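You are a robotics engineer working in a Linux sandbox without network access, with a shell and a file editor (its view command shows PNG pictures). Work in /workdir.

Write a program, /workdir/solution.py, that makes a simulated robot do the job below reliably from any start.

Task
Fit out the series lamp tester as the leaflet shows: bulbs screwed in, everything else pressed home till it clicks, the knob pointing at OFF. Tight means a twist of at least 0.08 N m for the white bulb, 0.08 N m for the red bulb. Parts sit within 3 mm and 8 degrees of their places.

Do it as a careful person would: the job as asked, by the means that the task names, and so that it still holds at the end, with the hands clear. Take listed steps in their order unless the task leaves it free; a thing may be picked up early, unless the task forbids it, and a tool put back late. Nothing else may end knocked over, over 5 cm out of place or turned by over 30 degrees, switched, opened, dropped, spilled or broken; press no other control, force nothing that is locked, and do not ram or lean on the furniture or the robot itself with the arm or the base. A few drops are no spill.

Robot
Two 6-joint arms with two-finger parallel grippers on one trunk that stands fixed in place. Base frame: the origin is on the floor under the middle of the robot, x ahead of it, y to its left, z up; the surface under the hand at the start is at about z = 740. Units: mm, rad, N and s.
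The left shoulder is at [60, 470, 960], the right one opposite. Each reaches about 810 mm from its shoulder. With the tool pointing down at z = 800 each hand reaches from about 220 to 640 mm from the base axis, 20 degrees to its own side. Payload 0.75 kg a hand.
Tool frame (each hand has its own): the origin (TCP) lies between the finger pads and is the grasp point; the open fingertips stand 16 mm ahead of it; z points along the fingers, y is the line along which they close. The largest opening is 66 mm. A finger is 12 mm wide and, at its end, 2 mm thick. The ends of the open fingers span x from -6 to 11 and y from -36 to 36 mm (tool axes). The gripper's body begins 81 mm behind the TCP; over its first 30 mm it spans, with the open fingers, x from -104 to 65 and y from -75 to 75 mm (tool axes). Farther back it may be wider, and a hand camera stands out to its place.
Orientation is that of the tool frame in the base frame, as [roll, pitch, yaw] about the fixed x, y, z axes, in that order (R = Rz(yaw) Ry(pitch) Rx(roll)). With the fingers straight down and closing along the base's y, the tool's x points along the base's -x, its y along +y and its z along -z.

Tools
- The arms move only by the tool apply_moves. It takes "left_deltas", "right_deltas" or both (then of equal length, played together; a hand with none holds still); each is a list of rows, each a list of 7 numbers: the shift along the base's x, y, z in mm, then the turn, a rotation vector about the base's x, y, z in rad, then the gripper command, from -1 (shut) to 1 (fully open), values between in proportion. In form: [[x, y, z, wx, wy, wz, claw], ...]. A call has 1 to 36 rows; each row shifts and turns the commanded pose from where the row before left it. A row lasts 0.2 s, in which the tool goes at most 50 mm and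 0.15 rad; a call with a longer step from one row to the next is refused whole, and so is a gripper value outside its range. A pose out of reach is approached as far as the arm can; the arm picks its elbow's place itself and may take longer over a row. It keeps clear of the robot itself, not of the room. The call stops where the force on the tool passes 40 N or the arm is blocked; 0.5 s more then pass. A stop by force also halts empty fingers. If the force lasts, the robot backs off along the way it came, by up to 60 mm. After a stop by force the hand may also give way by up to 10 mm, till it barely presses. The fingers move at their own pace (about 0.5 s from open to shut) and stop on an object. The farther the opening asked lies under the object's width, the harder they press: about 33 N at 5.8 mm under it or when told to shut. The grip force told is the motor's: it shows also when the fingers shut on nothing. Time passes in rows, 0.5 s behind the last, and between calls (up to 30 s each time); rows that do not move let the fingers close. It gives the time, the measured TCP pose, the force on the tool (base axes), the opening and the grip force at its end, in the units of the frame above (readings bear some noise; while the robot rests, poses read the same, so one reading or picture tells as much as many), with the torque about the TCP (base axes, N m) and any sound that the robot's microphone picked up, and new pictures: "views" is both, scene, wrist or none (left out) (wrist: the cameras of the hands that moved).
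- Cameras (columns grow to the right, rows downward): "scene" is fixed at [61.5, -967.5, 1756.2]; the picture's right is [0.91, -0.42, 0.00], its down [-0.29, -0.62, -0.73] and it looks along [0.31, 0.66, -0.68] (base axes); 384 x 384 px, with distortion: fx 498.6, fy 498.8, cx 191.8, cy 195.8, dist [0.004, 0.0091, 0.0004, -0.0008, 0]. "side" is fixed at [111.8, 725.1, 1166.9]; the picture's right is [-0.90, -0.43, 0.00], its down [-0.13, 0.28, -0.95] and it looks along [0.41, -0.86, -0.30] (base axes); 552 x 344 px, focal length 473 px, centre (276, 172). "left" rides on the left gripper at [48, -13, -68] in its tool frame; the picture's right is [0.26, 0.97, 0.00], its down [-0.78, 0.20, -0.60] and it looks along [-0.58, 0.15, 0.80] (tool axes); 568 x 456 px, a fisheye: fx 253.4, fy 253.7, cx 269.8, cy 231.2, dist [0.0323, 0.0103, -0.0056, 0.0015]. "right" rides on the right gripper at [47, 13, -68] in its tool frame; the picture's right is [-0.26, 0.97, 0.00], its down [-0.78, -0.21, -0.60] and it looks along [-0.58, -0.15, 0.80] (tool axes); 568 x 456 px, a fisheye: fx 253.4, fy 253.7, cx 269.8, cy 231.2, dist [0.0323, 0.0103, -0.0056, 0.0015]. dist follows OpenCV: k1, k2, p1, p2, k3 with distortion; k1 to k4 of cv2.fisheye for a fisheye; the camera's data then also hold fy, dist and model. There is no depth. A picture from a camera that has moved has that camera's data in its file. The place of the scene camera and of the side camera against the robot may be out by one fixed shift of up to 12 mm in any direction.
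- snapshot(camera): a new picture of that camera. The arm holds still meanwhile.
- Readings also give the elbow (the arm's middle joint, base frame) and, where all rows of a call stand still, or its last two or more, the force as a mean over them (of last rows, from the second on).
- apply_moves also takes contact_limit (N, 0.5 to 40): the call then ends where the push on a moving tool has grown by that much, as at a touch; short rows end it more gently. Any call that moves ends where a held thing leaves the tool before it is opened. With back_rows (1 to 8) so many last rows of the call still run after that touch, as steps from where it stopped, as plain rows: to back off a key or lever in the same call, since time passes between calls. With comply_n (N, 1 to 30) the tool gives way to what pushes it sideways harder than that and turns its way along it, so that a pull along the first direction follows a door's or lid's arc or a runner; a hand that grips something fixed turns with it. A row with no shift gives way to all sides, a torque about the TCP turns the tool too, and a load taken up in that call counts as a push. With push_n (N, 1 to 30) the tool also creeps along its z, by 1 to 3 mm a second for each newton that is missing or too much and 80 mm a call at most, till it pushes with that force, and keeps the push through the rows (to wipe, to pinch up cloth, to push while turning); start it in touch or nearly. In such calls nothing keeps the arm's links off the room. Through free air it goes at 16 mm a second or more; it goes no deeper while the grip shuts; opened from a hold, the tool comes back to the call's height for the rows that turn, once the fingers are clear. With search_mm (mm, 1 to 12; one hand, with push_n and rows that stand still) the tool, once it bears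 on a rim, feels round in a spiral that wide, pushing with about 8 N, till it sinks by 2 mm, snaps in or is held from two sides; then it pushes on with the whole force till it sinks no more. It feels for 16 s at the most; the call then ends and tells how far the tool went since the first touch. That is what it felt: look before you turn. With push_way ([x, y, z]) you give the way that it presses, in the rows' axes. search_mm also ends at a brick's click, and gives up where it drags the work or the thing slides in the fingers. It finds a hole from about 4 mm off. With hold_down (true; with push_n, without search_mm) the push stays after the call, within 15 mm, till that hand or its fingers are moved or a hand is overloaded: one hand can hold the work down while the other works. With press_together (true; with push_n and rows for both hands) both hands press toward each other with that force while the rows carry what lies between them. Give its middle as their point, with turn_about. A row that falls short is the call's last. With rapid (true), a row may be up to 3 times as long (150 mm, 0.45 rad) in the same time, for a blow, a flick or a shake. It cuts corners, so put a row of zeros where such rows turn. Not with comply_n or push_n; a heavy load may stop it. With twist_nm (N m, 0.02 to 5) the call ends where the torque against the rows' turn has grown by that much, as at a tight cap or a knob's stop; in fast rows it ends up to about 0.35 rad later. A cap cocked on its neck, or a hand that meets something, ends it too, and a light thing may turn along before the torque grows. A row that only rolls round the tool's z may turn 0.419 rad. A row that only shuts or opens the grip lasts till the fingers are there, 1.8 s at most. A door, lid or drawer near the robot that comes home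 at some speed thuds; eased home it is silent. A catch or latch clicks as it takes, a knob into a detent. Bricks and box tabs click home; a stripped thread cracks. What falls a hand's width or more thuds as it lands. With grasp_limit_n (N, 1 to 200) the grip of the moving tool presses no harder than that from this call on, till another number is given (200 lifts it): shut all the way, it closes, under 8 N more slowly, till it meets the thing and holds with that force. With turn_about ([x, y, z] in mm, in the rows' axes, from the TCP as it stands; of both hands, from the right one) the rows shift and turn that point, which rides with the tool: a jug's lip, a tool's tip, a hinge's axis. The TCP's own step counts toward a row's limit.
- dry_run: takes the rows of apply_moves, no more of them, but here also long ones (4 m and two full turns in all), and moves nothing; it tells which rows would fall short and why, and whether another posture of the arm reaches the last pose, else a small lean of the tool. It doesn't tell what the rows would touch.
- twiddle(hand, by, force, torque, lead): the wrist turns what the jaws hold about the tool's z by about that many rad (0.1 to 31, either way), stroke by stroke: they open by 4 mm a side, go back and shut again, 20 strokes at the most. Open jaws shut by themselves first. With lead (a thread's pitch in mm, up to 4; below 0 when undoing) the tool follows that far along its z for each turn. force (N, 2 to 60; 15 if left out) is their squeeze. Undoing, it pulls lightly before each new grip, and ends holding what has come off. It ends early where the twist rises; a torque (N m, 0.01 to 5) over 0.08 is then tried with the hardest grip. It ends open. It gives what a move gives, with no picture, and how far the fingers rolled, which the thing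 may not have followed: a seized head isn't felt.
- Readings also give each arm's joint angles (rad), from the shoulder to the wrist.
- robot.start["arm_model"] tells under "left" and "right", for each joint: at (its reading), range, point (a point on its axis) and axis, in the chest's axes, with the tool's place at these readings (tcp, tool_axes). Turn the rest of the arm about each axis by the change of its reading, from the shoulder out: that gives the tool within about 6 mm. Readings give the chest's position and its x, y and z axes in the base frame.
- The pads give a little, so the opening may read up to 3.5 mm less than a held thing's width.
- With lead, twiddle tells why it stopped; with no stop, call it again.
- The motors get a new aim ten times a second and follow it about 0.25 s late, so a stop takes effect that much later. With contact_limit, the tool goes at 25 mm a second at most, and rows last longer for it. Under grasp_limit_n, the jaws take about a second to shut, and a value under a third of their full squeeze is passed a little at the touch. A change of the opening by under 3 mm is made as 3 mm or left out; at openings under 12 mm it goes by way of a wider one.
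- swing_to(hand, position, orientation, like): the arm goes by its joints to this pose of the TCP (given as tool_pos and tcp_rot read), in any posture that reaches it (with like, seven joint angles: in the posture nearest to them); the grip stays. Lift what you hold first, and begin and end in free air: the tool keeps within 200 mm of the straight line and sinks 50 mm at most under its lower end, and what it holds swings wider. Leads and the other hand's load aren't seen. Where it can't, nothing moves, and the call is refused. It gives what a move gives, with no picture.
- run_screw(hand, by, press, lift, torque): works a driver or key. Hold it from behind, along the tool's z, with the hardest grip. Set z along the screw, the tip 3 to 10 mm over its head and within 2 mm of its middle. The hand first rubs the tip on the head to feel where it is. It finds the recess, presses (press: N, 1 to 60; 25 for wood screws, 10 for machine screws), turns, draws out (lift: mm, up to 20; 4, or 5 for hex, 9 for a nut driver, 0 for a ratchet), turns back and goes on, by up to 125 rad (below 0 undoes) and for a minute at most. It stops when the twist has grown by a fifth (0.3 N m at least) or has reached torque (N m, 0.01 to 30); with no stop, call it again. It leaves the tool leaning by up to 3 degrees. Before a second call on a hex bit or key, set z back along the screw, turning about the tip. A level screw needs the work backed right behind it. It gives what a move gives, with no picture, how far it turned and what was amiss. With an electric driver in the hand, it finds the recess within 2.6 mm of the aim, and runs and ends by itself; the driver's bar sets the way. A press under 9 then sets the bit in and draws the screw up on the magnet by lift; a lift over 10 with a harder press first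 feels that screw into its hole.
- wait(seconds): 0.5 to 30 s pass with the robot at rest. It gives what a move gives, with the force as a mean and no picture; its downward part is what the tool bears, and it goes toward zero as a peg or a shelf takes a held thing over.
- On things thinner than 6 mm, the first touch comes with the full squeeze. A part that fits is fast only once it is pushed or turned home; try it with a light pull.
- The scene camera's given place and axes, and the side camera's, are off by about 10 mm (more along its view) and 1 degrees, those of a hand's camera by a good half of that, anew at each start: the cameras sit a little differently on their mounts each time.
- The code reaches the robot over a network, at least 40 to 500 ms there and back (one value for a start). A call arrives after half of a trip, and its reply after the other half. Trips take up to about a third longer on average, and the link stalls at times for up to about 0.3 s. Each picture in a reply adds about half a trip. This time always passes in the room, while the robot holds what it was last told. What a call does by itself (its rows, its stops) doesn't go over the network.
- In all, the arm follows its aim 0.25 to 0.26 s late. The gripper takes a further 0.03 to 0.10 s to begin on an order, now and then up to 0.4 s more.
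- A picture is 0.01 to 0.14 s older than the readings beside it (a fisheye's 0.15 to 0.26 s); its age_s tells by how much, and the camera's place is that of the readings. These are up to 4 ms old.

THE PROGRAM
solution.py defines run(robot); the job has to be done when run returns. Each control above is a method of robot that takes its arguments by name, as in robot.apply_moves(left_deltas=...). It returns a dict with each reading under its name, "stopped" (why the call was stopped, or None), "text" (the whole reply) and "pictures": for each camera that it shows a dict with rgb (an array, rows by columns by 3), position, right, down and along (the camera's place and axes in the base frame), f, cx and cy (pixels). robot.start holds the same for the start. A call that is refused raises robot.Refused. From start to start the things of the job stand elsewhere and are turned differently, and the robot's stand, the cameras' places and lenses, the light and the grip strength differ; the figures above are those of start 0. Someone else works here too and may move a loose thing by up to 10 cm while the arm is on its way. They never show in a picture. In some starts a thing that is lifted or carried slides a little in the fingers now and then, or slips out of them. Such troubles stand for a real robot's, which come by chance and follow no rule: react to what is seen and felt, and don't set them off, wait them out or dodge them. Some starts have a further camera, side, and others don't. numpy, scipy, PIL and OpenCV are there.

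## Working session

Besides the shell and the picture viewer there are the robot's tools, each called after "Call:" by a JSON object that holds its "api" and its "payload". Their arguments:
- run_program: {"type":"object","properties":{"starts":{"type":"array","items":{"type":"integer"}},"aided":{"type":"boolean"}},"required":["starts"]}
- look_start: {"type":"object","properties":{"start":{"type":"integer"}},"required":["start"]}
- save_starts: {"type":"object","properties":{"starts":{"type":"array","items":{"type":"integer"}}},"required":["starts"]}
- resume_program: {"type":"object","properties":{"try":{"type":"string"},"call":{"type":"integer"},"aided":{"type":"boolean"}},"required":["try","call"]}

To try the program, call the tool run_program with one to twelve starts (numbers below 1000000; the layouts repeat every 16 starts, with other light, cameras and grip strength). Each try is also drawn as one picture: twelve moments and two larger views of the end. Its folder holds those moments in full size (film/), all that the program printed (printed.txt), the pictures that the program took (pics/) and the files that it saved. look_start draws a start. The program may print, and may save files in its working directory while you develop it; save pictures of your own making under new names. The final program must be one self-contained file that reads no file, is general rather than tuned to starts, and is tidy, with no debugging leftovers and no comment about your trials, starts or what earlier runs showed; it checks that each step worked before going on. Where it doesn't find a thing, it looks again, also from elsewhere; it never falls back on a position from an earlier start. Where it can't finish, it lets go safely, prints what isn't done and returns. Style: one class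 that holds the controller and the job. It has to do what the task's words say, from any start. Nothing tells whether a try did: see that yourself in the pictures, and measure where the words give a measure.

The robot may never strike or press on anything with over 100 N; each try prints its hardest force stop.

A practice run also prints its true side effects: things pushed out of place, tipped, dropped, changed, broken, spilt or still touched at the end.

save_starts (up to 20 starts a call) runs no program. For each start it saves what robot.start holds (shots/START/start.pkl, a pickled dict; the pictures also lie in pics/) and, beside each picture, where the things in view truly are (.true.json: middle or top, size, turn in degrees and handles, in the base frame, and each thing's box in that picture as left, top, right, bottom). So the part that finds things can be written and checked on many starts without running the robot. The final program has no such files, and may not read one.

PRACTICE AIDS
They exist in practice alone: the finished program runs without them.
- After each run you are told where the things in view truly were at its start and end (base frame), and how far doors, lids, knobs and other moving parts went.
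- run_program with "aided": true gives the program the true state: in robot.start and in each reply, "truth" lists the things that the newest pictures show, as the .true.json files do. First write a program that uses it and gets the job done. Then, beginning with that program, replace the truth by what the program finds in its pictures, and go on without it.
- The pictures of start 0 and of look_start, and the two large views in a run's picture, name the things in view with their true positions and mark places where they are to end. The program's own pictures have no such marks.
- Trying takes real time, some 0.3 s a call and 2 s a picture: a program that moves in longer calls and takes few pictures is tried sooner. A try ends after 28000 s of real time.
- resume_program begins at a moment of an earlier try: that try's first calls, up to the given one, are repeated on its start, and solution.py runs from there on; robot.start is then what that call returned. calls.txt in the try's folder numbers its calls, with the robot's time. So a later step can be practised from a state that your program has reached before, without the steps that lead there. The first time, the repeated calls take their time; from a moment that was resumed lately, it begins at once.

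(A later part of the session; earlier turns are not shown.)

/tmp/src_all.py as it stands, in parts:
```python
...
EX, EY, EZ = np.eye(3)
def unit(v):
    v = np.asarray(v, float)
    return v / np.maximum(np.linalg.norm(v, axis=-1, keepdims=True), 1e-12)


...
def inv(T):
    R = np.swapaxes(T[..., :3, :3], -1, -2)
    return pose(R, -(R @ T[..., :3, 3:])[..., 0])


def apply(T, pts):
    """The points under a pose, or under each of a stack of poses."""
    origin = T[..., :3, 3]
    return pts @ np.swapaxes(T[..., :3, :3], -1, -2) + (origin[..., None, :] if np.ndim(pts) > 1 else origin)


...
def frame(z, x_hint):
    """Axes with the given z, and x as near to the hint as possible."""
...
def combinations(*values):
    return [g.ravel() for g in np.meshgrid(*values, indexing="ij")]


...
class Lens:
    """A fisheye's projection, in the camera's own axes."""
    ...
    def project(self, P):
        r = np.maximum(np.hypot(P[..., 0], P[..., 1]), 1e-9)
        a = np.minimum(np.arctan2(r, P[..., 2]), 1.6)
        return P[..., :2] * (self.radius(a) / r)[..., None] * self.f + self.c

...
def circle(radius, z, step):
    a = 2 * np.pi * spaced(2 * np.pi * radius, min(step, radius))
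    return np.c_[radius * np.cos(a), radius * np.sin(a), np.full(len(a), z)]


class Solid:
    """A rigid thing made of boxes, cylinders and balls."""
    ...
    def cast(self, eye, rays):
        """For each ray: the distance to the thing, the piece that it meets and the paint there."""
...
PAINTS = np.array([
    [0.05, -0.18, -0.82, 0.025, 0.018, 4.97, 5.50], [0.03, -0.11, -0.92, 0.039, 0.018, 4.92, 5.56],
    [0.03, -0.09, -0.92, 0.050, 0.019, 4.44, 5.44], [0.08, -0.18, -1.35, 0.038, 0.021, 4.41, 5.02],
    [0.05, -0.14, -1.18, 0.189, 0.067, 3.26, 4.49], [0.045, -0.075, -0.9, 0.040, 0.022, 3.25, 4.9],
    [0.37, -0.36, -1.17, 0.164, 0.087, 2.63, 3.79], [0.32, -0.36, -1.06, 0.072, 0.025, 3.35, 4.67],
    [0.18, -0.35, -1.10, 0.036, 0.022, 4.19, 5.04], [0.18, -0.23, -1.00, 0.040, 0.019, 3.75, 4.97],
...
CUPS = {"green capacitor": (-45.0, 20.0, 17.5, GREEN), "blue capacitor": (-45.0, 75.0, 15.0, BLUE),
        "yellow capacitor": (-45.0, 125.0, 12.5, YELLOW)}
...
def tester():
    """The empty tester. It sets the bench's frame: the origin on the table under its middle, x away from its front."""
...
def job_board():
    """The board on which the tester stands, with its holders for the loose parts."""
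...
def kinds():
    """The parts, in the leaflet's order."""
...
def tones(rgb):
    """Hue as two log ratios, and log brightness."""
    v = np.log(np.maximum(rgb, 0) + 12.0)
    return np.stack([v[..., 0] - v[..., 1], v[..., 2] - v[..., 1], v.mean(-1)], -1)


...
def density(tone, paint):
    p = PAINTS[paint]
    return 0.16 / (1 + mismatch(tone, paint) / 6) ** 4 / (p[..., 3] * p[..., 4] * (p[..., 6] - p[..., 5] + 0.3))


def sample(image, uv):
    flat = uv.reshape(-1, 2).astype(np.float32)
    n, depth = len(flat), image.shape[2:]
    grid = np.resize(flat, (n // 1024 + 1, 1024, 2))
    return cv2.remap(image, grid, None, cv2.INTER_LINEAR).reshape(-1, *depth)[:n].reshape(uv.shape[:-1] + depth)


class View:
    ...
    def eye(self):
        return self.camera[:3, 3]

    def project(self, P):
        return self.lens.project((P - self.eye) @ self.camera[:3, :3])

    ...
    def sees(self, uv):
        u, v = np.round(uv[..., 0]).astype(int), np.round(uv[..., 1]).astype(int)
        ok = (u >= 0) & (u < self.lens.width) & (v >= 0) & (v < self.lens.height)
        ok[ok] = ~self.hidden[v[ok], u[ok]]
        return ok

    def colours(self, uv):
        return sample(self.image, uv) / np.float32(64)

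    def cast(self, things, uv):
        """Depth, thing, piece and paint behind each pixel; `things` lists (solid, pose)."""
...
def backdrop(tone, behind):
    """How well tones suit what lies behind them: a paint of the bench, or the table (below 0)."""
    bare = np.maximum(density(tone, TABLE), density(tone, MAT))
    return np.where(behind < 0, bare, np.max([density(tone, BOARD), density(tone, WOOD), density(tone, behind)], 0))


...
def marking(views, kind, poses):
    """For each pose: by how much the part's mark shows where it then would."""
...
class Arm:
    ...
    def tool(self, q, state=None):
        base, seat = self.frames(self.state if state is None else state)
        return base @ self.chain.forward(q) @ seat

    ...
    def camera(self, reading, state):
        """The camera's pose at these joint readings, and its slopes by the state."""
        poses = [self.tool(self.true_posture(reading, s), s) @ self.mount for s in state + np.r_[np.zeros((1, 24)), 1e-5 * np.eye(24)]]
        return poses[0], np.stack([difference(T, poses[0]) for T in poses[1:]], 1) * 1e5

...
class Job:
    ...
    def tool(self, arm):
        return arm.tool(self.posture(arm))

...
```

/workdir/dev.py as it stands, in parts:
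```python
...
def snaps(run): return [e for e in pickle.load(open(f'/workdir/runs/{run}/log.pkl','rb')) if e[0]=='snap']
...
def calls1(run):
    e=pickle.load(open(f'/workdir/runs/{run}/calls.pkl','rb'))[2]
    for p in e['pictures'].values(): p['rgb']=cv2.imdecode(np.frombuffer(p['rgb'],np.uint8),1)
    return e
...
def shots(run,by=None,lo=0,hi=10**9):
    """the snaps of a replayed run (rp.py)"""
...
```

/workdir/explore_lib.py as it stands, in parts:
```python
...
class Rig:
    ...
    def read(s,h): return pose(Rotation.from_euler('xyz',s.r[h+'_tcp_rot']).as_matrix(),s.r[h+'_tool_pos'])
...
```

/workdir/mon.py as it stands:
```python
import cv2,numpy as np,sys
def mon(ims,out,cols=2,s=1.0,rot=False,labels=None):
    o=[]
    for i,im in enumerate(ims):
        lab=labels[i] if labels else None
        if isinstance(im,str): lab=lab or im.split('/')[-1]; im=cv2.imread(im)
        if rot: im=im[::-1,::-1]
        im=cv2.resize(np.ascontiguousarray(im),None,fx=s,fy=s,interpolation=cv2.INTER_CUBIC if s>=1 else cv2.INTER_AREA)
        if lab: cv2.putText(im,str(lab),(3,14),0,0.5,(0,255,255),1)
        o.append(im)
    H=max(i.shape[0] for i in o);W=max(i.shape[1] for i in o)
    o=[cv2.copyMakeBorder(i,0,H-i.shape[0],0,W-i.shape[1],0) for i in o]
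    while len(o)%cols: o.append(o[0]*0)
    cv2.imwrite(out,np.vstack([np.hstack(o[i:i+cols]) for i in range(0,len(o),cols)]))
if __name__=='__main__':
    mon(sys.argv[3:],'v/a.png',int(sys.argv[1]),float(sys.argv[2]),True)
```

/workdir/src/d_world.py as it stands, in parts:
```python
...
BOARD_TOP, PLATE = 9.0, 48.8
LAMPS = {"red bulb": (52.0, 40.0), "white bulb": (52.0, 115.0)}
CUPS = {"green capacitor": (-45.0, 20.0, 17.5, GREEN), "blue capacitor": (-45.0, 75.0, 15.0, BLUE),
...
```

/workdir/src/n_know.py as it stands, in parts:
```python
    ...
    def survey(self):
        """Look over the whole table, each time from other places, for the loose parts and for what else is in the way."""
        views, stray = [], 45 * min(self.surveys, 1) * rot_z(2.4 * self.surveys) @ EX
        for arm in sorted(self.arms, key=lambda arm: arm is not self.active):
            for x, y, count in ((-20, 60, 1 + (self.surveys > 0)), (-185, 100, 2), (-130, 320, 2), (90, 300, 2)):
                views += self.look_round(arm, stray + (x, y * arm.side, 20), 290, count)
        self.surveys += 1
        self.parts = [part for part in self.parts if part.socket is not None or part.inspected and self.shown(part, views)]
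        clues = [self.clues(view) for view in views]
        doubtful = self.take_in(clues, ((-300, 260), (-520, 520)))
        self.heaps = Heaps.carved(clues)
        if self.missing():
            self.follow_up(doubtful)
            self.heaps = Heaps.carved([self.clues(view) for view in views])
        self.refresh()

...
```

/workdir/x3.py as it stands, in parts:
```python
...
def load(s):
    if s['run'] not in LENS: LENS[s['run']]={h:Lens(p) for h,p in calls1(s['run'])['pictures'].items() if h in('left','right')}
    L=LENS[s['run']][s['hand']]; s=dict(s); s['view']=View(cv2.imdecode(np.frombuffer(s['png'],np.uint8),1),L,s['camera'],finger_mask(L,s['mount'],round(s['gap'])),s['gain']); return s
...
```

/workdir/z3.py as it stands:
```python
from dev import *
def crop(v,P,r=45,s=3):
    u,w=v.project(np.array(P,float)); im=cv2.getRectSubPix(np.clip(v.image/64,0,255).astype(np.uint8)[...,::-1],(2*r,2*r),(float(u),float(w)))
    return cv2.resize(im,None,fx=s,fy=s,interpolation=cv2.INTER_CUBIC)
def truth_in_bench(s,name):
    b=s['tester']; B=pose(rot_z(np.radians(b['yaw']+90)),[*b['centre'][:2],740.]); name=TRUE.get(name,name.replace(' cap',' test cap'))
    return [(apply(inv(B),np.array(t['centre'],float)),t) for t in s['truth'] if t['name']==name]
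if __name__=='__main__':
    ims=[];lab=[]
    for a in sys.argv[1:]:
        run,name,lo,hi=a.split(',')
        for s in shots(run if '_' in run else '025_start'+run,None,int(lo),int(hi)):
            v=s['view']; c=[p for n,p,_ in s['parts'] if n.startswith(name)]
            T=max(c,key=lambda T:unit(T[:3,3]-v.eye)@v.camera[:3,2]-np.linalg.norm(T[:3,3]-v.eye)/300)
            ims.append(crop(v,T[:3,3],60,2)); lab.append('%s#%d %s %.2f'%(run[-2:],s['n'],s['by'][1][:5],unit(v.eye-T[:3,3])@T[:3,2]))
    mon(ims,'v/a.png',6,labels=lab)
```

View /workdir/v/a.png

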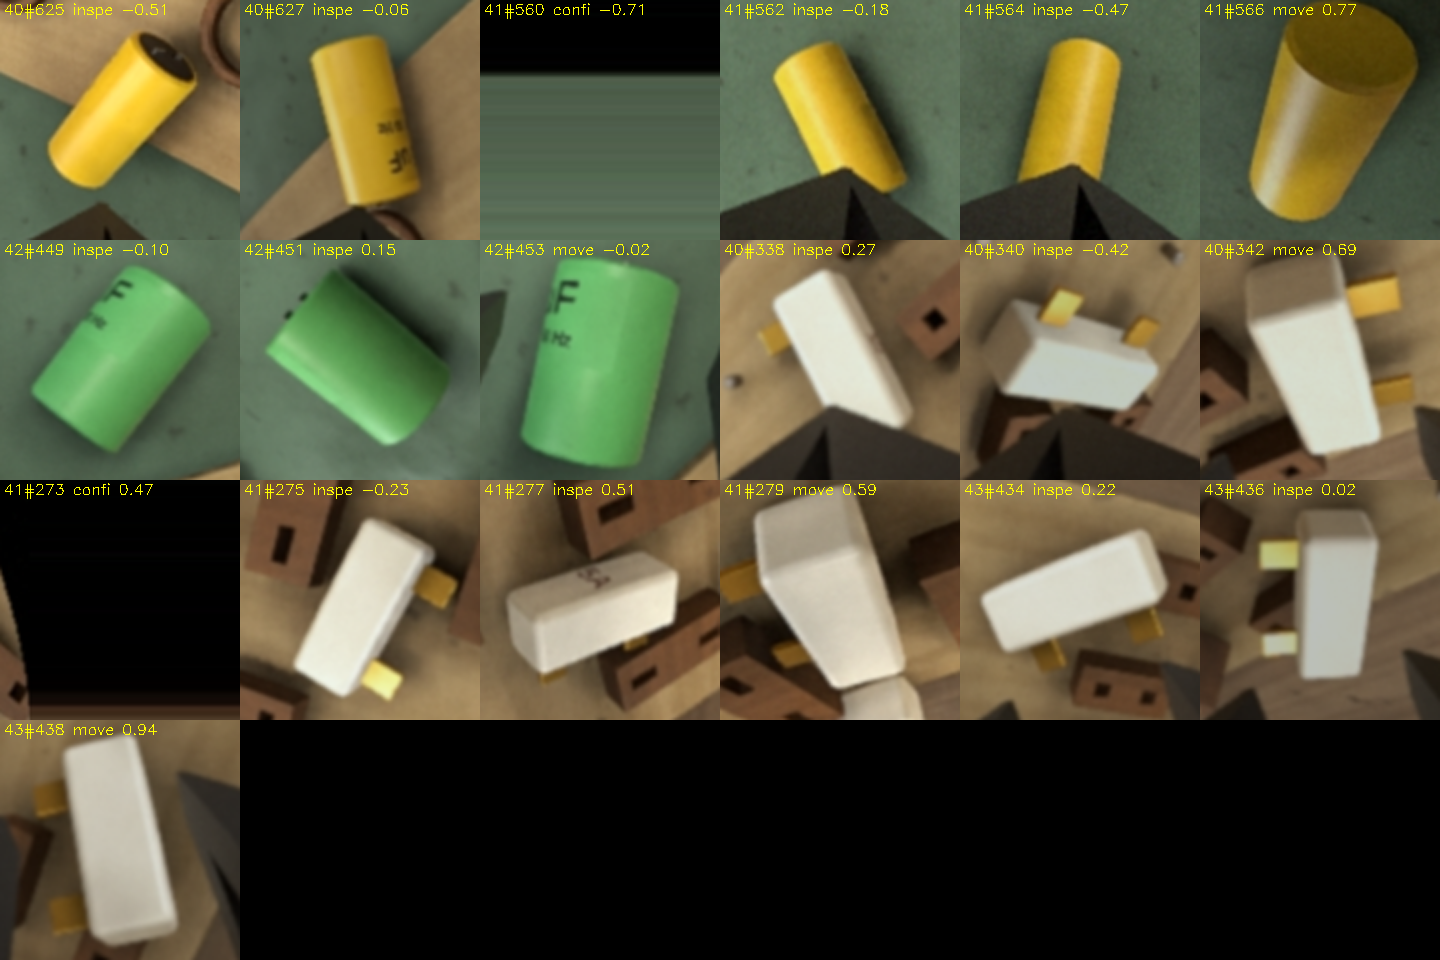

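```bash
cd /workdir; ls runs/*/snaps.pkl | tr '\n' ' '; cat u4.py; python3 - <<'EOF'
from dev import *
for s in shots('025_start40',None,625,627):
    print([t for t in s['truth'] if 'cap' in t['name']]); print([(n,T[:3,2].round(2)) for n,T,_ in s['parts'] if 'cap' in n]); break
for s in shots('025_start41',None,564,564):
    print([t for t in s['truth'] if 'yellow' in t['name']]); print([(n,T[:3,2].round(2)) for n,T,_ in s['parts'] if 'yel' in n]); break
for s in shots('025_start42',None,451,451):
    print([t for t in s['truth'] if 'green' in t['name']]); print([(n,T[:3,2].round(2)) for n,T,_ in s['parts'] if 'gre' in n]); break
EOF
```

```text
runs/024_start32/snaps.pkl runs/024_start33/snaps.pkl runs/024_start37/snaps.pkl runs/024_start39/snaps.pkl runs/025_start34/snaps.pkl runs/025_start35/snaps.pkl runs/025_start36/snaps.pkl runs/025_start38/snaps.pkl runs/025_start40/snaps.pkl runs/025_start41/snaps.pkl runs/025_start42/snaps.pkl runs/025_start43/snaps.pkl from u2 import *
CLOSE=['023_start%d'%i for i in (16,19,20,21,24,26,27,28)]
def closes(run):
    lens={h:Lens(p) for h,p in calls1(run)['pictures'].items() if h in('left','right')}
    with open(f'runs/{run}/close.pkl','rb') as g:
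        while True:
            try: k,m,t,V=pickle.load(g)
            except EOFError: return
            W=[]
            for h,png,cam,f,gain,found in V:
                v=View(cv2.imdecode(np.frombuffer(png,np.uint8),1),lens[h],cam,np.unpackbits(f).reshape(456,568),gain); v.found=found; W.append(v)
            yield k,m,t,W
FIX=Space(); FIX.add(Space.patches(B,np.eye(4)))
def err(kind,T,m,t):
    if T is None: return 'none'
    if t is None: return 'FALSE'
    d=np.linalg.norm(mid(kind,T)-m); e=np.degrees(np.arccos(T[2,2]))-t['tilt']
    return '' if d<3.5 and abs(e)<12 else '!(%.0f,%.0f/%d)'%(d,e,t['tilt'])
if __name__=='__main__':
  rng=np.random.default_rng(0)
  for run in CLOSE[int(sys.argv[1])::2]:
    job=state(run); print(run,judge(run,job.parts)); o=[]
    for k,m,t,W in closes(run):
        others=[p for p in job.parts if np.linalg.norm(mid(p.kind,p.pose)-m)>18]; C=[Clues(v,B) for v in W]
        for p in others:
            for c in C: c.explain(p)
        spot=m+rng.normal(size=3)*2; s=k[:6]+':'
        for n in range(2,len(C)+1):
            S=[(*size_up(C[:n],kind,spot,SC+[p.thing for p in others],FIX,8),kind) for kind in K.values() if kind.paint==K[k].paint]
            S.sort(key=lambda e:-e[1]); T,sure,kind=S[0]
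            s+=' %.0f'%(100*sure)+('' if kind.name==k else '<%s>'%kind.name)+err(kind,T,m,t)
            if sure>0.3 and not err(kind,T,m,t): break
        o.append(s)
    print('   ',' | '.join(o),flush=True)
[{'name': 'yellow test capacitor', 'centre': [446.0, 232.0, 761.0], 'size': [25.0, 25.0, 52.0], 'yaw': 68.0, 'tilt': 90, 'foot_top_z': [746.0, 776.0]}, {'name': 'blue test capacitor', 'centre': [515.0, 58.0, 815.0], 'size': [30.0, 30.0, 52.0], 'yaw': 172.0, 'tilt': 0, 'foot_top_z': [789.0, 841.0]}, {'name': 'green test capacitor', 'centre': [515.0, 4.0, 815.0], 'size': [35.0, 35.0, 52.0], 'yaw': -99.0, 'tilt': 0, 'foot_top_z': [789.0, 841.0]}]
[('blue capacitor', array([0., 0., 1.])), ('yellow capacitor', array([-0.91,  0.42, -0.03])), ('green capacitor', array([0., 0., 1.]))]
[{'name': 'yellow test capacitor', 'centre': [357.0, 329.0, 753.0], 'size': [25.0, 25.0, 52.0], 'yaw': 20.0, 'tilt': 90, 'foot_top_z': [737.0, 768.0]}, {'name': 'yellow duster', 'centre': [622.0, 506.0, 764.0], 'corners': [[519.0, 428.0, 750.0], [549.0, 361.0, 749.0], [726.0, 508.0, 755.0], [668.0, 590.0, 751.0]], 'top_z': 819.0, 'own_corners': [[674.0, 473.0, 741.0], [706.0, 573.0, 747.0], [615.0, 586.0, 770.0], [549.0, 361.0, 749.0]], 'lies_open': 0.21}]
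[('yellow capacitor', array([-0.34,  0.94, -0.01]))]
[{'name': 'green test capacitor', 'centre': [337.0, 241.0, 757.0], 'size': [35.0, 35.0, 52.0], 'yaw': -54.0, 'tilt': 90, 'foot_top_z': [740.0, 775.0]}]
[('green capacitor', array([-0.59,  0.81,  0.  ]))]
```

```bash
cd /workdir; cat > z4.py <<'EOF'
"""inspect sequences of the replayed runs"""
from dev import *
from z3 import crop,truth_in_bench
K=kinds(); FX=[(tester(),np.eye(4)),(job_board(),np.eye(4))]
RUNS=[r.split('/')[1] for r in sorted(glob.glob('runs/*/snaps.pkl'))]
def sequences(run):
    seq=[]
    for s in shots(run):
        if seq:
            a=seq[-1]['parts']; b=s['parts']
            ch=[i for i in range(len(a)) if len(a)==len(b) and not np.allclose(a[i][1],b[i][1])]
            if ch or 'inspect' not in s['by'] or len(a)!=len(b):
                if ch and len(seq)>1:
                    i=ch[0]; yield dict(run=run,n=seq[-1]['n'],kind=K[b[i][0]],T=b[i][1],views=[x['view'] for x in seq[-4:]],others=FX+[(K[n].solid,T) for j,(n,T,_) in enumerate(b) if j!=i],s=seq[-1])
                seq=[]
        if 'inspect' in s['by']: seq.append(s)
def label(e):
    """index of the true twin, for fuses and links"""
    k=e['kind']; c=truth_in_bench(e['s'],k.name)
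    if not c: return None
    P=e['T']@k.twins; m=apply(P,(k.top+k.foot)/2*EZ); p,t=min(c,key=lambda c:np.linalg.norm(c[0]-e['T'][:3,3]))
    d=np.linalg.norm(m-p,axis=1); return int(d.argmin()) if d.min()<3.5 else None
EOF
cat > z5.py <<'EOF'
from z4 import *
def sign(view,kind,poses,others,floor):
    a, b = combinations(*[np.linspace(-kind.size, kind.size, 70)] * 2); middle = poses[0, :3, 3]
    uv = view.project(middle + np.c_[a, b, 0 * a] @ frame(middle - view.eye, EX).T); uv = uv[view.sees(uv)]
    tone = tones(view.colours(uv)); behind, _, _, paint = view.cast(others, uv)
    body=view.cast([(Solid(kind.solid.pieces[:1]),poses[0])],uv)[0]<behind+3
    ground=np.where(body,density(tone,kind.paint),backdrop(tone,paint)); out=[]
    for T in poses:
        depth, _, piece, paint = view.cast([(kind.solid, T)], uv)
        on = (depth < behind + 3) & (piece>0)
        own = density(tone[on], paint[on])+floor
        out.append(((own-ground[on])/(own+ground[on])).sum()*(2*kind.size/69)**2)
    return np.array(out)
D=[]
for run in RUNS[int(sys.argv[1])::2]:
    for e in sequences(run):
        k=e['kind']
        if k.name in('lens','knob') or 'bulb' in k.name: continue
        P=e['T']@k.twins
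        D.append(dict(id=run[-2:]+'#%d'%e['n'],kind=k.name,label=label(e) if k.name in('link','fuse') else None,up=P[:,2,2],
            ev={f:np.array([sign(v,k,P,e['others'],f) for v in e['views']]) for f in (0.02,0.1,0.3)},face=np.array([P[:,:3,2]@unit(v.eye-e['T'][:3,3]) for v in e['views']])))
pickle.dump(D,open('/tmp/tw%s.pkl'%sys.argv[1],'wb'))
EOF
time (python3 z5.py 0 & python3 z5.py 1; wait); cat > z6.py <<'EOF'
import pickle,numpy as np,sys
D=pickle.load(open('/tmp/tw0.pkl','rb'))+pickle.load(open('/tmp/tw1.pkl','rb'))
for f in (0.02,0.1,0.3):
  for kind in ('link','fuse'):
    o=[]
    for d in D:
        if d['kind']==kind and d['label'] is not None:
            e=d['ev'][f].sum(0); o.append((e[d['label']]-np.delete(e,d['label']).max(),d['id']))
    o.sort(); print(f,kind,len(o),' '.join('%.0f(%s)'%x for x in o[:8]),'median %.0f'%np.median([x[0] for x in o]))
for kind in ('green','blue','yellow'):
    print(kind,' '.join('%s:%s'%(d['id'],'/'.join('%.0f'%x for x in d['ev'][0.1].sum(0))) for d in D if d['kind'].startswith(kind)))
EOF
python3 z6.py
```

```text
0.02 link 52 49(32#159) 94(36#154) 95(42#155) 115(40#159) 120(40#279) 123(37#245) 123(35#268) 134(38#190) median 212
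0.02 fuse 50 0(43#627) 76(38#346) 110(36#328) 131(43#362) 139(37#382) 142(34#487) 189(32#279) 203(33#513) median 319
0.1 link 52 48(32#159) 93(36#154) 94(42#155) 114(40#159) 120(40#279) 123(37#245) 124(35#268) 132(38#190) median 211
0.1 fuse 50 0(43#627) 75(38#346) 109(36#328) 129(43#362) 140(37#382) 143(34#487) 178(32#279) 220(35#380) median 329
0.3 link 52 46(32#159) 91(42#155) 92(36#154) 113(40#159) 120(40#279) 123(37#245) 124(35#268) 129(38#190) median 211
0.3 fuse 50 0(43#627) 73(38#346) 106(36#328) 125(43#362) 143(34#487) 144(37#382) 169(32#279) 222(35#380) median 338
green 32#358:-55/-80 32#382:192/-186 37#469:-54/-343 37#523:776/-325 34#581:-21/-400 36#391:0/-43 40#459:80/-84 40#479:-10/-20 40#546:1438/0 42#451:0/-10 42#521:0/-1136 42#544:167/-384 33#585:511/-646 39#462:128/11 35#559:480/-11 38#407:0/0 41#482:126/-205
blue 32#415:0/-13 37#586:39/-321 37#630:200/0 34#624:0/-224 36#438:-8/-320 40#586:194/-148 42#592:0/5 33#626:0/-344 39#501:339/0 35#598:0/-492 38#453:296/0 41#527:186/0
yellow 32#454:-52/7 37#663:120/-28 34#670:71/0 36#479:111/0 40#627:0/-24 40#697:0/-264 40#718:-3/-161 42#633:81/-31 33#675:55/0 39#537:235/0 35#637:0/-233 35#679:118/0 38#494:28/-159 41#564:0/-1 41#629:0/-503 41#647:-11/-196
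real	0m24.885s
user	0m46.557s
sys	0m0.667s
```

```bash
cd /workdir; cat > z7.py <<'EOF'
from z4 import *
o=[];ims=[];lab=[]
for run in RUNS:
    for e in sequences(run):
        k=e['kind']
        if 'cap' not in k.name: continue
        r=k.solid.pieces[0].reach; r=CUPS[k.name][2]
        pts=np.concatenate([circle(x*(r-4),25.3,3) for x in (0.5,1)])
        for v in e['views']:
            for j,T in enumerate(e['T']@k.twins):
                f=T[:3,2]@unit(v.eye-apply(T,25.3*EZ)); uv=v.project(apply(T,pts)); ok=v.sees(uv)&(v.cast(e['others'],uv)[0]>np.linalg.norm(apply(T,pts)-v.eye,axis=1))
                if f>0.1 and ok.mean()>0.4:
                    t=tones(v.colours(uv[ok])); p=PAINTS[k.paint][:2]; s=np.median(t[:,:2]@p/(p@p)); o.append((k.name[0],s,f,np.median(t[:,2]),run[-2:]+'#%d'%e['n']))
for c in 'gby':
    print(c,' '.join('%.2f(%.1f L%.1f)'%x[1:4] for x in sorted(o) if x[0]==c))
EOF
python3 z7.py; grep -n "def circle" -A6 src/*.py
```

```text
g 0.02(1.0 L3.9) 0.06(0.4 L5.2) 0.07(0.6 L3.4) 0.07(0.2 L4.2) 0.12(0.2 L3.6) 0.13(0.3 L4.0) 0.13(0.3 L3.6) 0.15(0.4 L4.3) 0.18(0.2 L3.9) 0.18(0.7 L3.3) 0.22(0.4 L3.7) 0.23(0.4 L3.6) 0.28(0.2 L3.9) 0.39(0.2 L4.0) 0.83(0.1 L4.4) 0.86(0.3 L4.6) 0.96(0.3 L4.6) 0.98(0.4 L5.0) 1.00(0.2 L4.8) 1.04(0.1 L4.6) 1.06(0.9 L4.8) 1.07(0.4 L4.0) 1.07(0.4 L4.7) 1.09(0.5 L4.7) 1.13(0.4 L4.4) 1.14(0.3 L4.5) 1.16(0.5 L4.3) 1.19(0.7 L4.3)
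b -0.65(0.6 L3.3) -0.46(0.4 L3.4) -0.38(0.4 L3.5) -0.26(0.7 L3.3) -0.04(0.5 L3.6) 0.20(0.1 L4.0) 0.23(0.1 L4.5) 0.62(0.5 L4.2) 0.72(0.1 L4.5) 0.94(0.6 L4.6) 1.16(0.3 L4.3) 1.17(0.3 L4.4) 1.19(0.2 L4.8) 1.23(0.4 L4.5) 1.40(0.7 L4.8) 1.44(0.6 L4.6)
y 0.13(0.7 L3.3) 0.14(0.5 L3.6) 0.15(0.5 L3.8) 0.17(0.4 L3.9) 0.18(0.3 L3.6) 0.18(0.6 L3.8) 0.23(0.5 L3.4) 0.31(0.5 L3.5) 0.32(0.2 L3.9) 0.37(0.4 L3.8) 0.54(0.2 L4.1) 0.63(0.7 L5.4) 1.00(0.9 L5.0) 1.03(0.5 L4.9) 1.15(0.4 L4.3) 1.21(0.9 L4.7) 1.23(0.5 L4.3) 1.29(0.7 L4.3) 1.30(0.5 L4.3) 1.35(0.6 L4.2)
src/c_shapes.py:154:def circle(radius, z, step):
src/c_shapes.py-155-    a = 2 * np.pi * spaced(2 * np.pi * radius, min(step, radius))
src/c_shapes.py-156-    return np.c_[radius * np.cos(a), radius * np.sin(a), np.full(len(a), z)]
src/c_shapes.py-157-
src/c_shapes.py-158-
src/c_shapes.py-159-class Solid:
src/c_shapes.py-160-    """A rigid thing made of boxes, cylinders and balls."""
```

```bash
cd /workdir; cat > z8.py <<'EOF'
from z4 import *
for name in ('lens','knob'):
  o=[]
  for run in RUNS:
    for e in sequences(run):
        k=e['kind']
        if k.name!=name: continue
        P=e['T']@k.twins; m=marking(e['views'],k,P); b=m.argmax(); far=np.einsum('nij,ij->n',P[:,:3,:3],P[b,:3,:3])<1+2*np.cos(0.4)
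        c=truth_in_bench(e['s'],k.name); 
        o.append('%s:%.3f/%.3f t%.0f/%s f%s'%(run[-2:]+'#%d'%e['n'],m[b],m[far].max(),np.degrees(np.arccos(P[b,2,2])),c[0][1]['tilt'] if c else '?',','.join('%.1f'%(P[b,:3,2]@unit(v.eye-P[b,:3,3])) for v in e['views'])))
  print(name,' | '.join(o))
EOF
python3 z8.py
```

```text
Traceback (most recent call last):
  File "/workdir/z8.py", line 9, in <module>
    c=truth_in_bench(e['s'],k.name);
  File "/workdir/z3.py", line 6, in truth_in_bench
    b=s['tester']; B=pose(rot_z(np.radians(b['yaw']+90)),[*b['centre'][:2],740.]); name=TRUE.get(name,name.replace(' cap',' test cap'))
                                           ~^^^^^^^
TypeError: 'NoneType' object is not subscriptable
```

```bash
cd /workdir; python3 - <<'EOF'
s=open('z3.py').read()
s=s.replace("    b=s['tester']; B=","    b=s['tester'] or ([t for t in s['truth'] if t['name']=='series lamp tester']+[None])[0]\n    if b is None: return []\n    B=")
open('z3.py','w').write(s)
EOF
python3 z8.py
```

```text
lens 32#79:0.000/-0.188 t0/0 f0.9,0.8 | 32#97:0.027/-0.018 t89/90 f0.3,-0.5 | 33#86:0.000/-0.165 t1/0 f1.0,0.6,0.8 | 37#120:0.000/-0.124 t2/0 f1.0,0.6 | 39#80:0.000/-0.145 t0/0 f0.8,1.0 | 34#102:0.986/0.000 t179/180 f-1.0,-0.8 | 34#121:0.018/-0.037 t92/90 f-0.3,0.5 | 35#82:0.000/-0.187 t58/139 f0.6,1.0,0.1 | 35#95:0.000/-0.111 t76/134 f0.2,0.9 | 35#136:0.235/0.000 t93/90 f0.1,-0.1,-0.7 | 35#157:0.056/-0.048 t89/90 f0.4,-0.4 | 36#78:0.000/-0.149 t2/0 f1.0,0.7 | 38#78:0.000/-0.113 t1/0 f1.0,0.6 | 40#80:0.000/-0.135 t2/0 f1.0,0.6 | 41#79:0.000/-0.208 t0/0 f0.9,0.9 | 41#120:0.214/-0.030 t90/90 f0.4,-0.5 | 42#79:0.000/-0.174 t1/0 f0.9,0.8 | 43#80:0.000/-0.213 t1/? f0.8,0.9 | 43#104:0.000/-0.191 t0/0 f0.9,0.6
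knob 32#124:1.292/0.000 t4/0 f0.7,0.8 | 33#128:1.285/0.000 t3/0 f1.0,0.7 | 37#156:1.375/0.000 t21/23 f0.7,0.8,0.3 | 39#122:1.413/0.000 t4/0 f0.8,0.9 | 39#194:0.000/0.000 t177/180 f-0.7,-1.0 | 39#213:0.582/-0.014 t90/89 f-0.3,0.6 | 39#231:1.002/0.000 t1/0 f0.8,0.8 | 34#161:1.608/0.000 t22/21 f0.6,1.0 | 35#202:0.905/0.002 t17/21 f0.9,0.3 | 36#106:1.097/0.000 t4/0 f0.9,0.6 | 38#108:1.769/0.000 t4/0 f1.0,0.5,0.7 | 40#119:0.728/0.000 t28/25 f0.6,0.7 | 41#148:1.266/0.000 t5/0 f0.9,0.8 | 42#111:1.302/0.000 t6/0 f0.9,0.7 | 43#135:1.408/0.000 t3/0 f0.9,0.6
```

```bash
cd /workdir; awk '/^== white/{f=1} f' runs/025_start34/log.txt | grep -E "inspected|TROUBLE|plan" | sed -E 's/ +/ /g; s/\[ /[/g; s/ \]/]/g; s/ t[0-9]+ / /; s/\|.*//; s/inspected//; s/white bulb/w/' | awk 'NR<=14 || NR%8==0' | cut -c1-90; python3 - <<'EOF'
from z4 import *
ims=[];lab=[]
for s in shots('025_start34',None,950,1300):
    c=truth_in_bench(s,'white bulb')
    if c and len(ims)<18:
        v=s['view']; P=c[0][0]
        if v.sees(v.project(P[None]))[0]: ims.append(crop(v,P,60,2)); lab.append('#%d %s'%(s['n'],s['by'][1][:6]))
print(c); mon(ims,'v/a.png',6,labels=lab)
EOF
```

```text
#873  [('w', 0.11)] (err [9. -23. 2.] tilt 87/78) 
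#876  [('w', 0.08)] (err [7. -25. 4.] tilt 96/78) 
#878  [('w', 0.02)] (err [7. -26. 1.] tilt 87/78) 
#883  [('w', 0.03)] (err [46. -168. 16.] tilt 165/78) 
#885  [('w', 0.03)] (err [47. -169. 14.] tilt 165/78) 
#887  [('w', 0.03)] (err [46. -168. 15.] tilt 165/78) 
#892  [('w', 0.01)] (err [22. -228. 24.] tilt 163/78) 
#894  [('w', 0.01)] (err [26. -246. 15.] tilt 6/78) 
#896  [('w', 0.03)] (err [20. -237. 5.] tilt 60/78) 
#900  [('w', 0.01)] (err [34. -411. 17.] tilt 171/78) 
#902  [('w', 0.01)] (err [31. -405. 3.] tilt 76/78) 
#904  [('w', 0.01)] (err [31. -403. 0.] tilt 78/78) 
#941  [('w', 0.03)] (err [2. -23. 5.] tilt 93/78) 
#943  [('w', 0.01)] (err [15. -16. 3.] tilt 102/78) 
#949  [('w', 0.09)] (err [10. -20. 3.] tilt 93/78) 
#976  [('w', 0.04)] (err [32. -116. 12.] tilt 168/78) 
#1035  [('w', 0.06)] (err [0. -9. 16.] tilt 154/78) 
#1065  [('w', 0.02)] (err [142. -40. -1.] tilt 98/78) 
#1128  [('w', 0.03)] (err [26. -159. 19.] tilt 4/78) 
#1181  [('w', 0.06)] (err [-2. -18. 16.] tilt 164/78) 
#1202  [('w', 0.01)] (err [33. -411. 16.] tilt 175/78) 
#1264  [('w', 0.09)] (err [7. -24. 4.] tilt 95/78) 
#1286  [('w', 0.03)] (err [41. -164. 25.] tilt 163/78) 
#1337  [('w', 0.01)] (err [29. -405. 4.] tilt 87/78) 
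#1401  [('w', 0.01)] (err [32. -411. 15.] tilt 174/78) 
#1458  [('w', 0.13)] (err [5. -21. -7.] tilt 47/78) 
#1484  [('w', 0.06)] (err [4. -14. 16.] tilt 153/78) 
#1518  [('w', 0.01)] (err [21. -38. 13.] tilt 4/78) 
#1538  [('w', 0.05)] (err [33. -116. 12.] tilt 162/78) 
#1600  [('w', 0.05)] (err [-1. -18. 17.] tilt 164/78) 
#1658  [('w', 0.06)] (err [-2. -17. 17.] tilt 168/78) 
#1680  [('w', 0.01)] (err [96. -422. 59.] tilt 23/78) 
#1737  [('w', 0.01)] (err [32. -404. 1.] tilt 77/78) 
#1757  [('w', 0.01)] (err [110. -406. 53.] tilt 172/78) 
#1818  [('w', 0.03)] (err [39. -121. 4.] tilt 73/78) 
#1875  [('w', 0.01)] (err [32. -306. 16.] tilt 177/78) 
#1936 plan w 2.29 left [0.37 -0.29 -0.88] [True] 
[(array([171., 218.,  19.]), {'name': 'white bulb', 'centre': [681.0, 154.0, 759.0], 'size': [45.0, 45.0, 74.0], 'yaw': -28.0, 'tilt': 78, 'foot_top_z': [720.0, 798.0]})]
```

View /workdir/v/a.png

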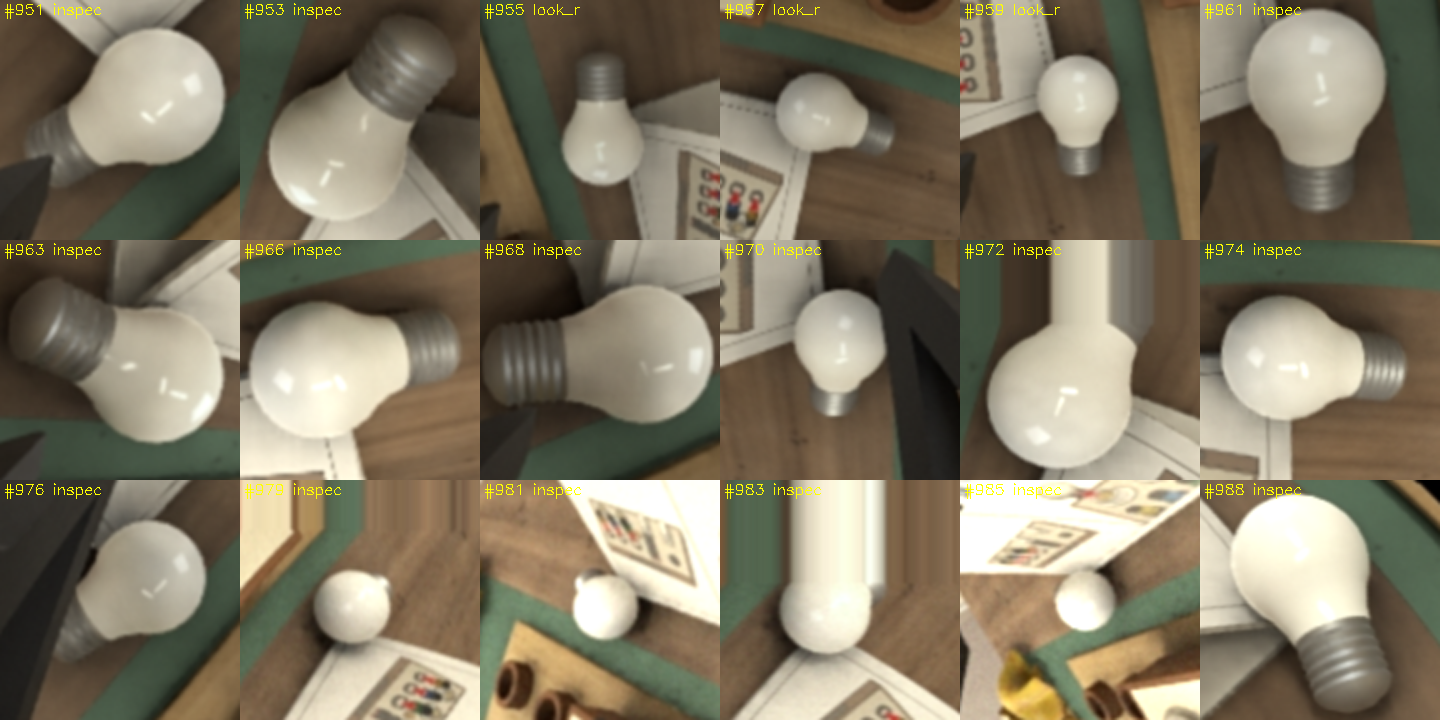

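```bash
cd /workdir; python3 - <<'EOF'
from z4 import *
B=Solid(tester().pieces+job_board().pieces)
def stat(v):
    uv=v.lens.pixels[::8,::8].reshape(-1,2); uv=uv[v.sees(uv)]; p=v.cast([(B,np.eye(4))],uv)[3]; c=sample(v.raw,uv).astype(float)
    t=tones(c); mat=(p<0)&(t[:,0]<-0.08)&(t[:,1]<-0.05)
    f=lambda m:'%3.0f'%np.median(c[m,1]) if m.sum()>30 else '  -'
    return 'mean %3.0f cream %s board %s mat %s'%(v.raw[~v.lens.rim].mean(),f(p==CREAM),f(p==BOARD),f(mat))
for run,lo,hi in(('025_start34',945,990),('025_start38',286,312)):
  for s in shots(run,None,lo,hi): print(s['n'],s['hand'][0],'found %.2f gain %.2f'%(s['found'],s['gain'][1]),stat(s['view']))
EOF
```

```text
945 l found 0.57 gain 1.22 mean  93 cream 161 board  92 mat  91
947 l found 0.54 gain 1.32 mean  85 cream 148 board  85 mat  82
949 l found 0.39 gain 1.00 mean  83 cream 187 board 109 mat  89
951 l found 0.58 gain 1.12 mean  81 cream 170 board 102 mat  80
953 l found 0.42 gain 1.14 mean  75 cream   - board  95 mat  69
955 l found 0.45 gain 0.85 mean  93 cream 170 board 127 mat  91
957 l found 0.63 gain 0.96 mean  98 cream 168 board 113 mat  87
959 l found 0.64 gain 0.96 mean 105 cream 193 board 122 mat 102
961 l found 0.63 gain 1.02 mean  89 cream 163 board 107 mat  75
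963 l found 0.44 gain 1.05 mean  80 cream 194 board 103 mat  72
966 l found 0.59 gain 1.25 mean  97 cream 155 board  90 mat  85
968 l found 0.42 gain 1.11 mean  73 cream 160 board  98 mat  76
970 l found 0.68 gain 1.05 mean 107 cream 181 board 110 mat  76
972 l found 0.59 gain 1.20 mean 100 cream 180 board  84 mat  68
974 l found 0.58 gain 1.24 mean  95 cream 164 board  86 mat  70
976 l found 0.47 gain 1.16 mean  90 cream 152 board 102 mat  75
979 r found 0.65 gain 1.10 mean 134 cream 183 board   - mat  92
981 r found 0.49 gain 1.35 mean 113 cream 177 board  66 mat  95
983 r found 0.59 gain 1.05 mean 133 cream 191 board   - mat  98
985 r found 0.42 gain 1.35 mean 111 cream 179 board  60 mat  99
988 l found 0.00 gain 1.16 mean  97 cream   - board   - mat  92
990 l found 0.34 gain 0.96 mean  90 cream 168 board 114 mat  85
289 r found 0.45 gain 0.79 mean  95 cream 205 board 136 mat 113
291 r found 0.56 gain 0.87 mean  71 cream   - board 124 mat   -
293 r found 0.00 gain 0.87 mean  83 cream   - board   - mat 113
295 r found 0.52 gain 0.92 mean  85 cream 186 board 134 mat   -
297 r found 0.38 gain 0.87 mean  88 cream 204 board 123 mat   -
299 r found 0.59 gain 0.91 mean  79 cream   - board 119 mat   -
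302 r found 0.00 gain 0.91 mean  76 cream   - board   - mat 104
304 r found 0.54 gain 0.88 mean  87 cream 196 board 139 mat   -
306 r found 0.38 gain 0.96 mean  79 cream 190 board 113 mat   -
308 r found 0.61 gain 0.89 mean  81 cream   - board 122 mat   -
310 r found 0.45 gain 0.80 mean  91 cream 201 board 136 mat 116
312 r found 0.63 gain 1.03 mean  82 cream   - board 105 mat   -
```

```bash
cd /workdir; cat u2.py | head -40; cat > z9.py <<'EOF'
"""cuts the inspect sequences out of the replayed runs -> /workdir/v/seq_RUN.pkl"""
from z4 import *
for run in (sys.argv[1:] or RUNS):
    out=[];cur=None;gains={'left':[],'right':[]}
    for s in shots(run):
        if s['found']>0.15: gains[s['hand']].append(s['gain'])
        if 'inspect' not in s['by']: cur=None; continue
        v=s['view']; tool=v.camera@inv(s['mount']); d=tool[:3,:3]@unit([-0.33,0.1*(1 if s['hand']=='left' else -1),1.0])
        i=min(range(len(s['parts'])),key=lambda i:min(np.linalg.norm(v.eye+r*d-s['parts'][i][1][:3,3]) for r in(170,240)))
        name,T,_=s['parts'][i]
        if cur is None or cur['name']!=name or not np.allclose(cur['T'],T) or len(cur['shots'])==4:
            cur=dict(id=run[-2:]+'#%d'%s['n'],name=name,T=T,others=[(n,P) for j,(n,P,_) in enumerate(s['parts']) if j!=i],shots=[],truth=[]); out.append(cur)
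        cur['shots'].append(dict(hand=s['hand'],png=s['png'],camera=v.camera,fingers=np.packbits(v.fingers>0),gain=s['gain'],mean_gain=np.median(gains[s['hand']],0)))
        cur['truth']=[(n,p,t['tilt']) for n in K for p,t in truth_in_bench(s,n) if np.linalg.norm(p-T[:3,3])<45] or cur['truth']
    pickle.dump(({h:Lens(p) for h,p in calls1(run)['pictures'].items() if h in('left','right')}['left'].__dict__ and None,out),open(f'v/seq_{run}.pkl','wb')); print(run,len(out),end='; ')
EOF
python3 z9.py
```

```text
from u1 import *
def crop(v,c,r,n=150):
    d=c-v.eye; R=frame(d,np.cross(d,EZ)); a=np.linspace(-r,r,n); X,Y=np.meshgrid(a,a)
    uv=v.project(c+X[...,None]*R[:,0]+Y[...,None]*R[:,1]).astype(np.float32)
    im=cv2.remap(np.float32(v.image/64),uv,None,cv2.INTER_CUBIC)
    return (255*(np.clip(im,0,255)/255)**0.7).astype(np.uint8)[...,::-1],uv
B=bench(); SC=[(B,np.eye(4))]
def show_case(run,c,paint,n=4,r=45,C=None):
    C=C or [Clues(v,B) for v in loadviews(run)]; ims=[]
    W=witnesses(C,np.array(c,float),n)
    for w in W:
        im,uv=crop(w.view,np.array(c,float),r); m=cv2.remap(w.of(paint),uv/2,None,cv2.INTER_LINEAR)
        ims+=[im,np.uint8(np.repeat((m[...,None]+1)*127,3,2))]
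    return ims+[np.zeros((150,150,3),np.uint8)]*(2*n-len(ims))
if __name__=='__main__':
    ims=[]
    for s,c,p in ((3,(71,-331,15),BAKELITE),(3,(-103,-372,14),BAKELITE),(4,(81,-307,28),BAKELITE),(5,(-115,-334,20),CHINA),(8,(-135,-324,15),BAKELITE),(10,(-100,-225,30),BAKELITE),(11,(95,-331,15),BAKELITE),(12,(125,-367,9),BAKELITE)):
        ims+=show_case(SURV[s],c,p)
    mon(ims,'v/a.png',8,1)
024_start32 15; 024_start33 25; 024_start37 23; 024_start39 19; 025_start34 92; 025_start35 23; 025_start36 14; 025_start38 16; 025_start40 22; 025_start41 19; 025_start42 24; 025_start43 25; 
```

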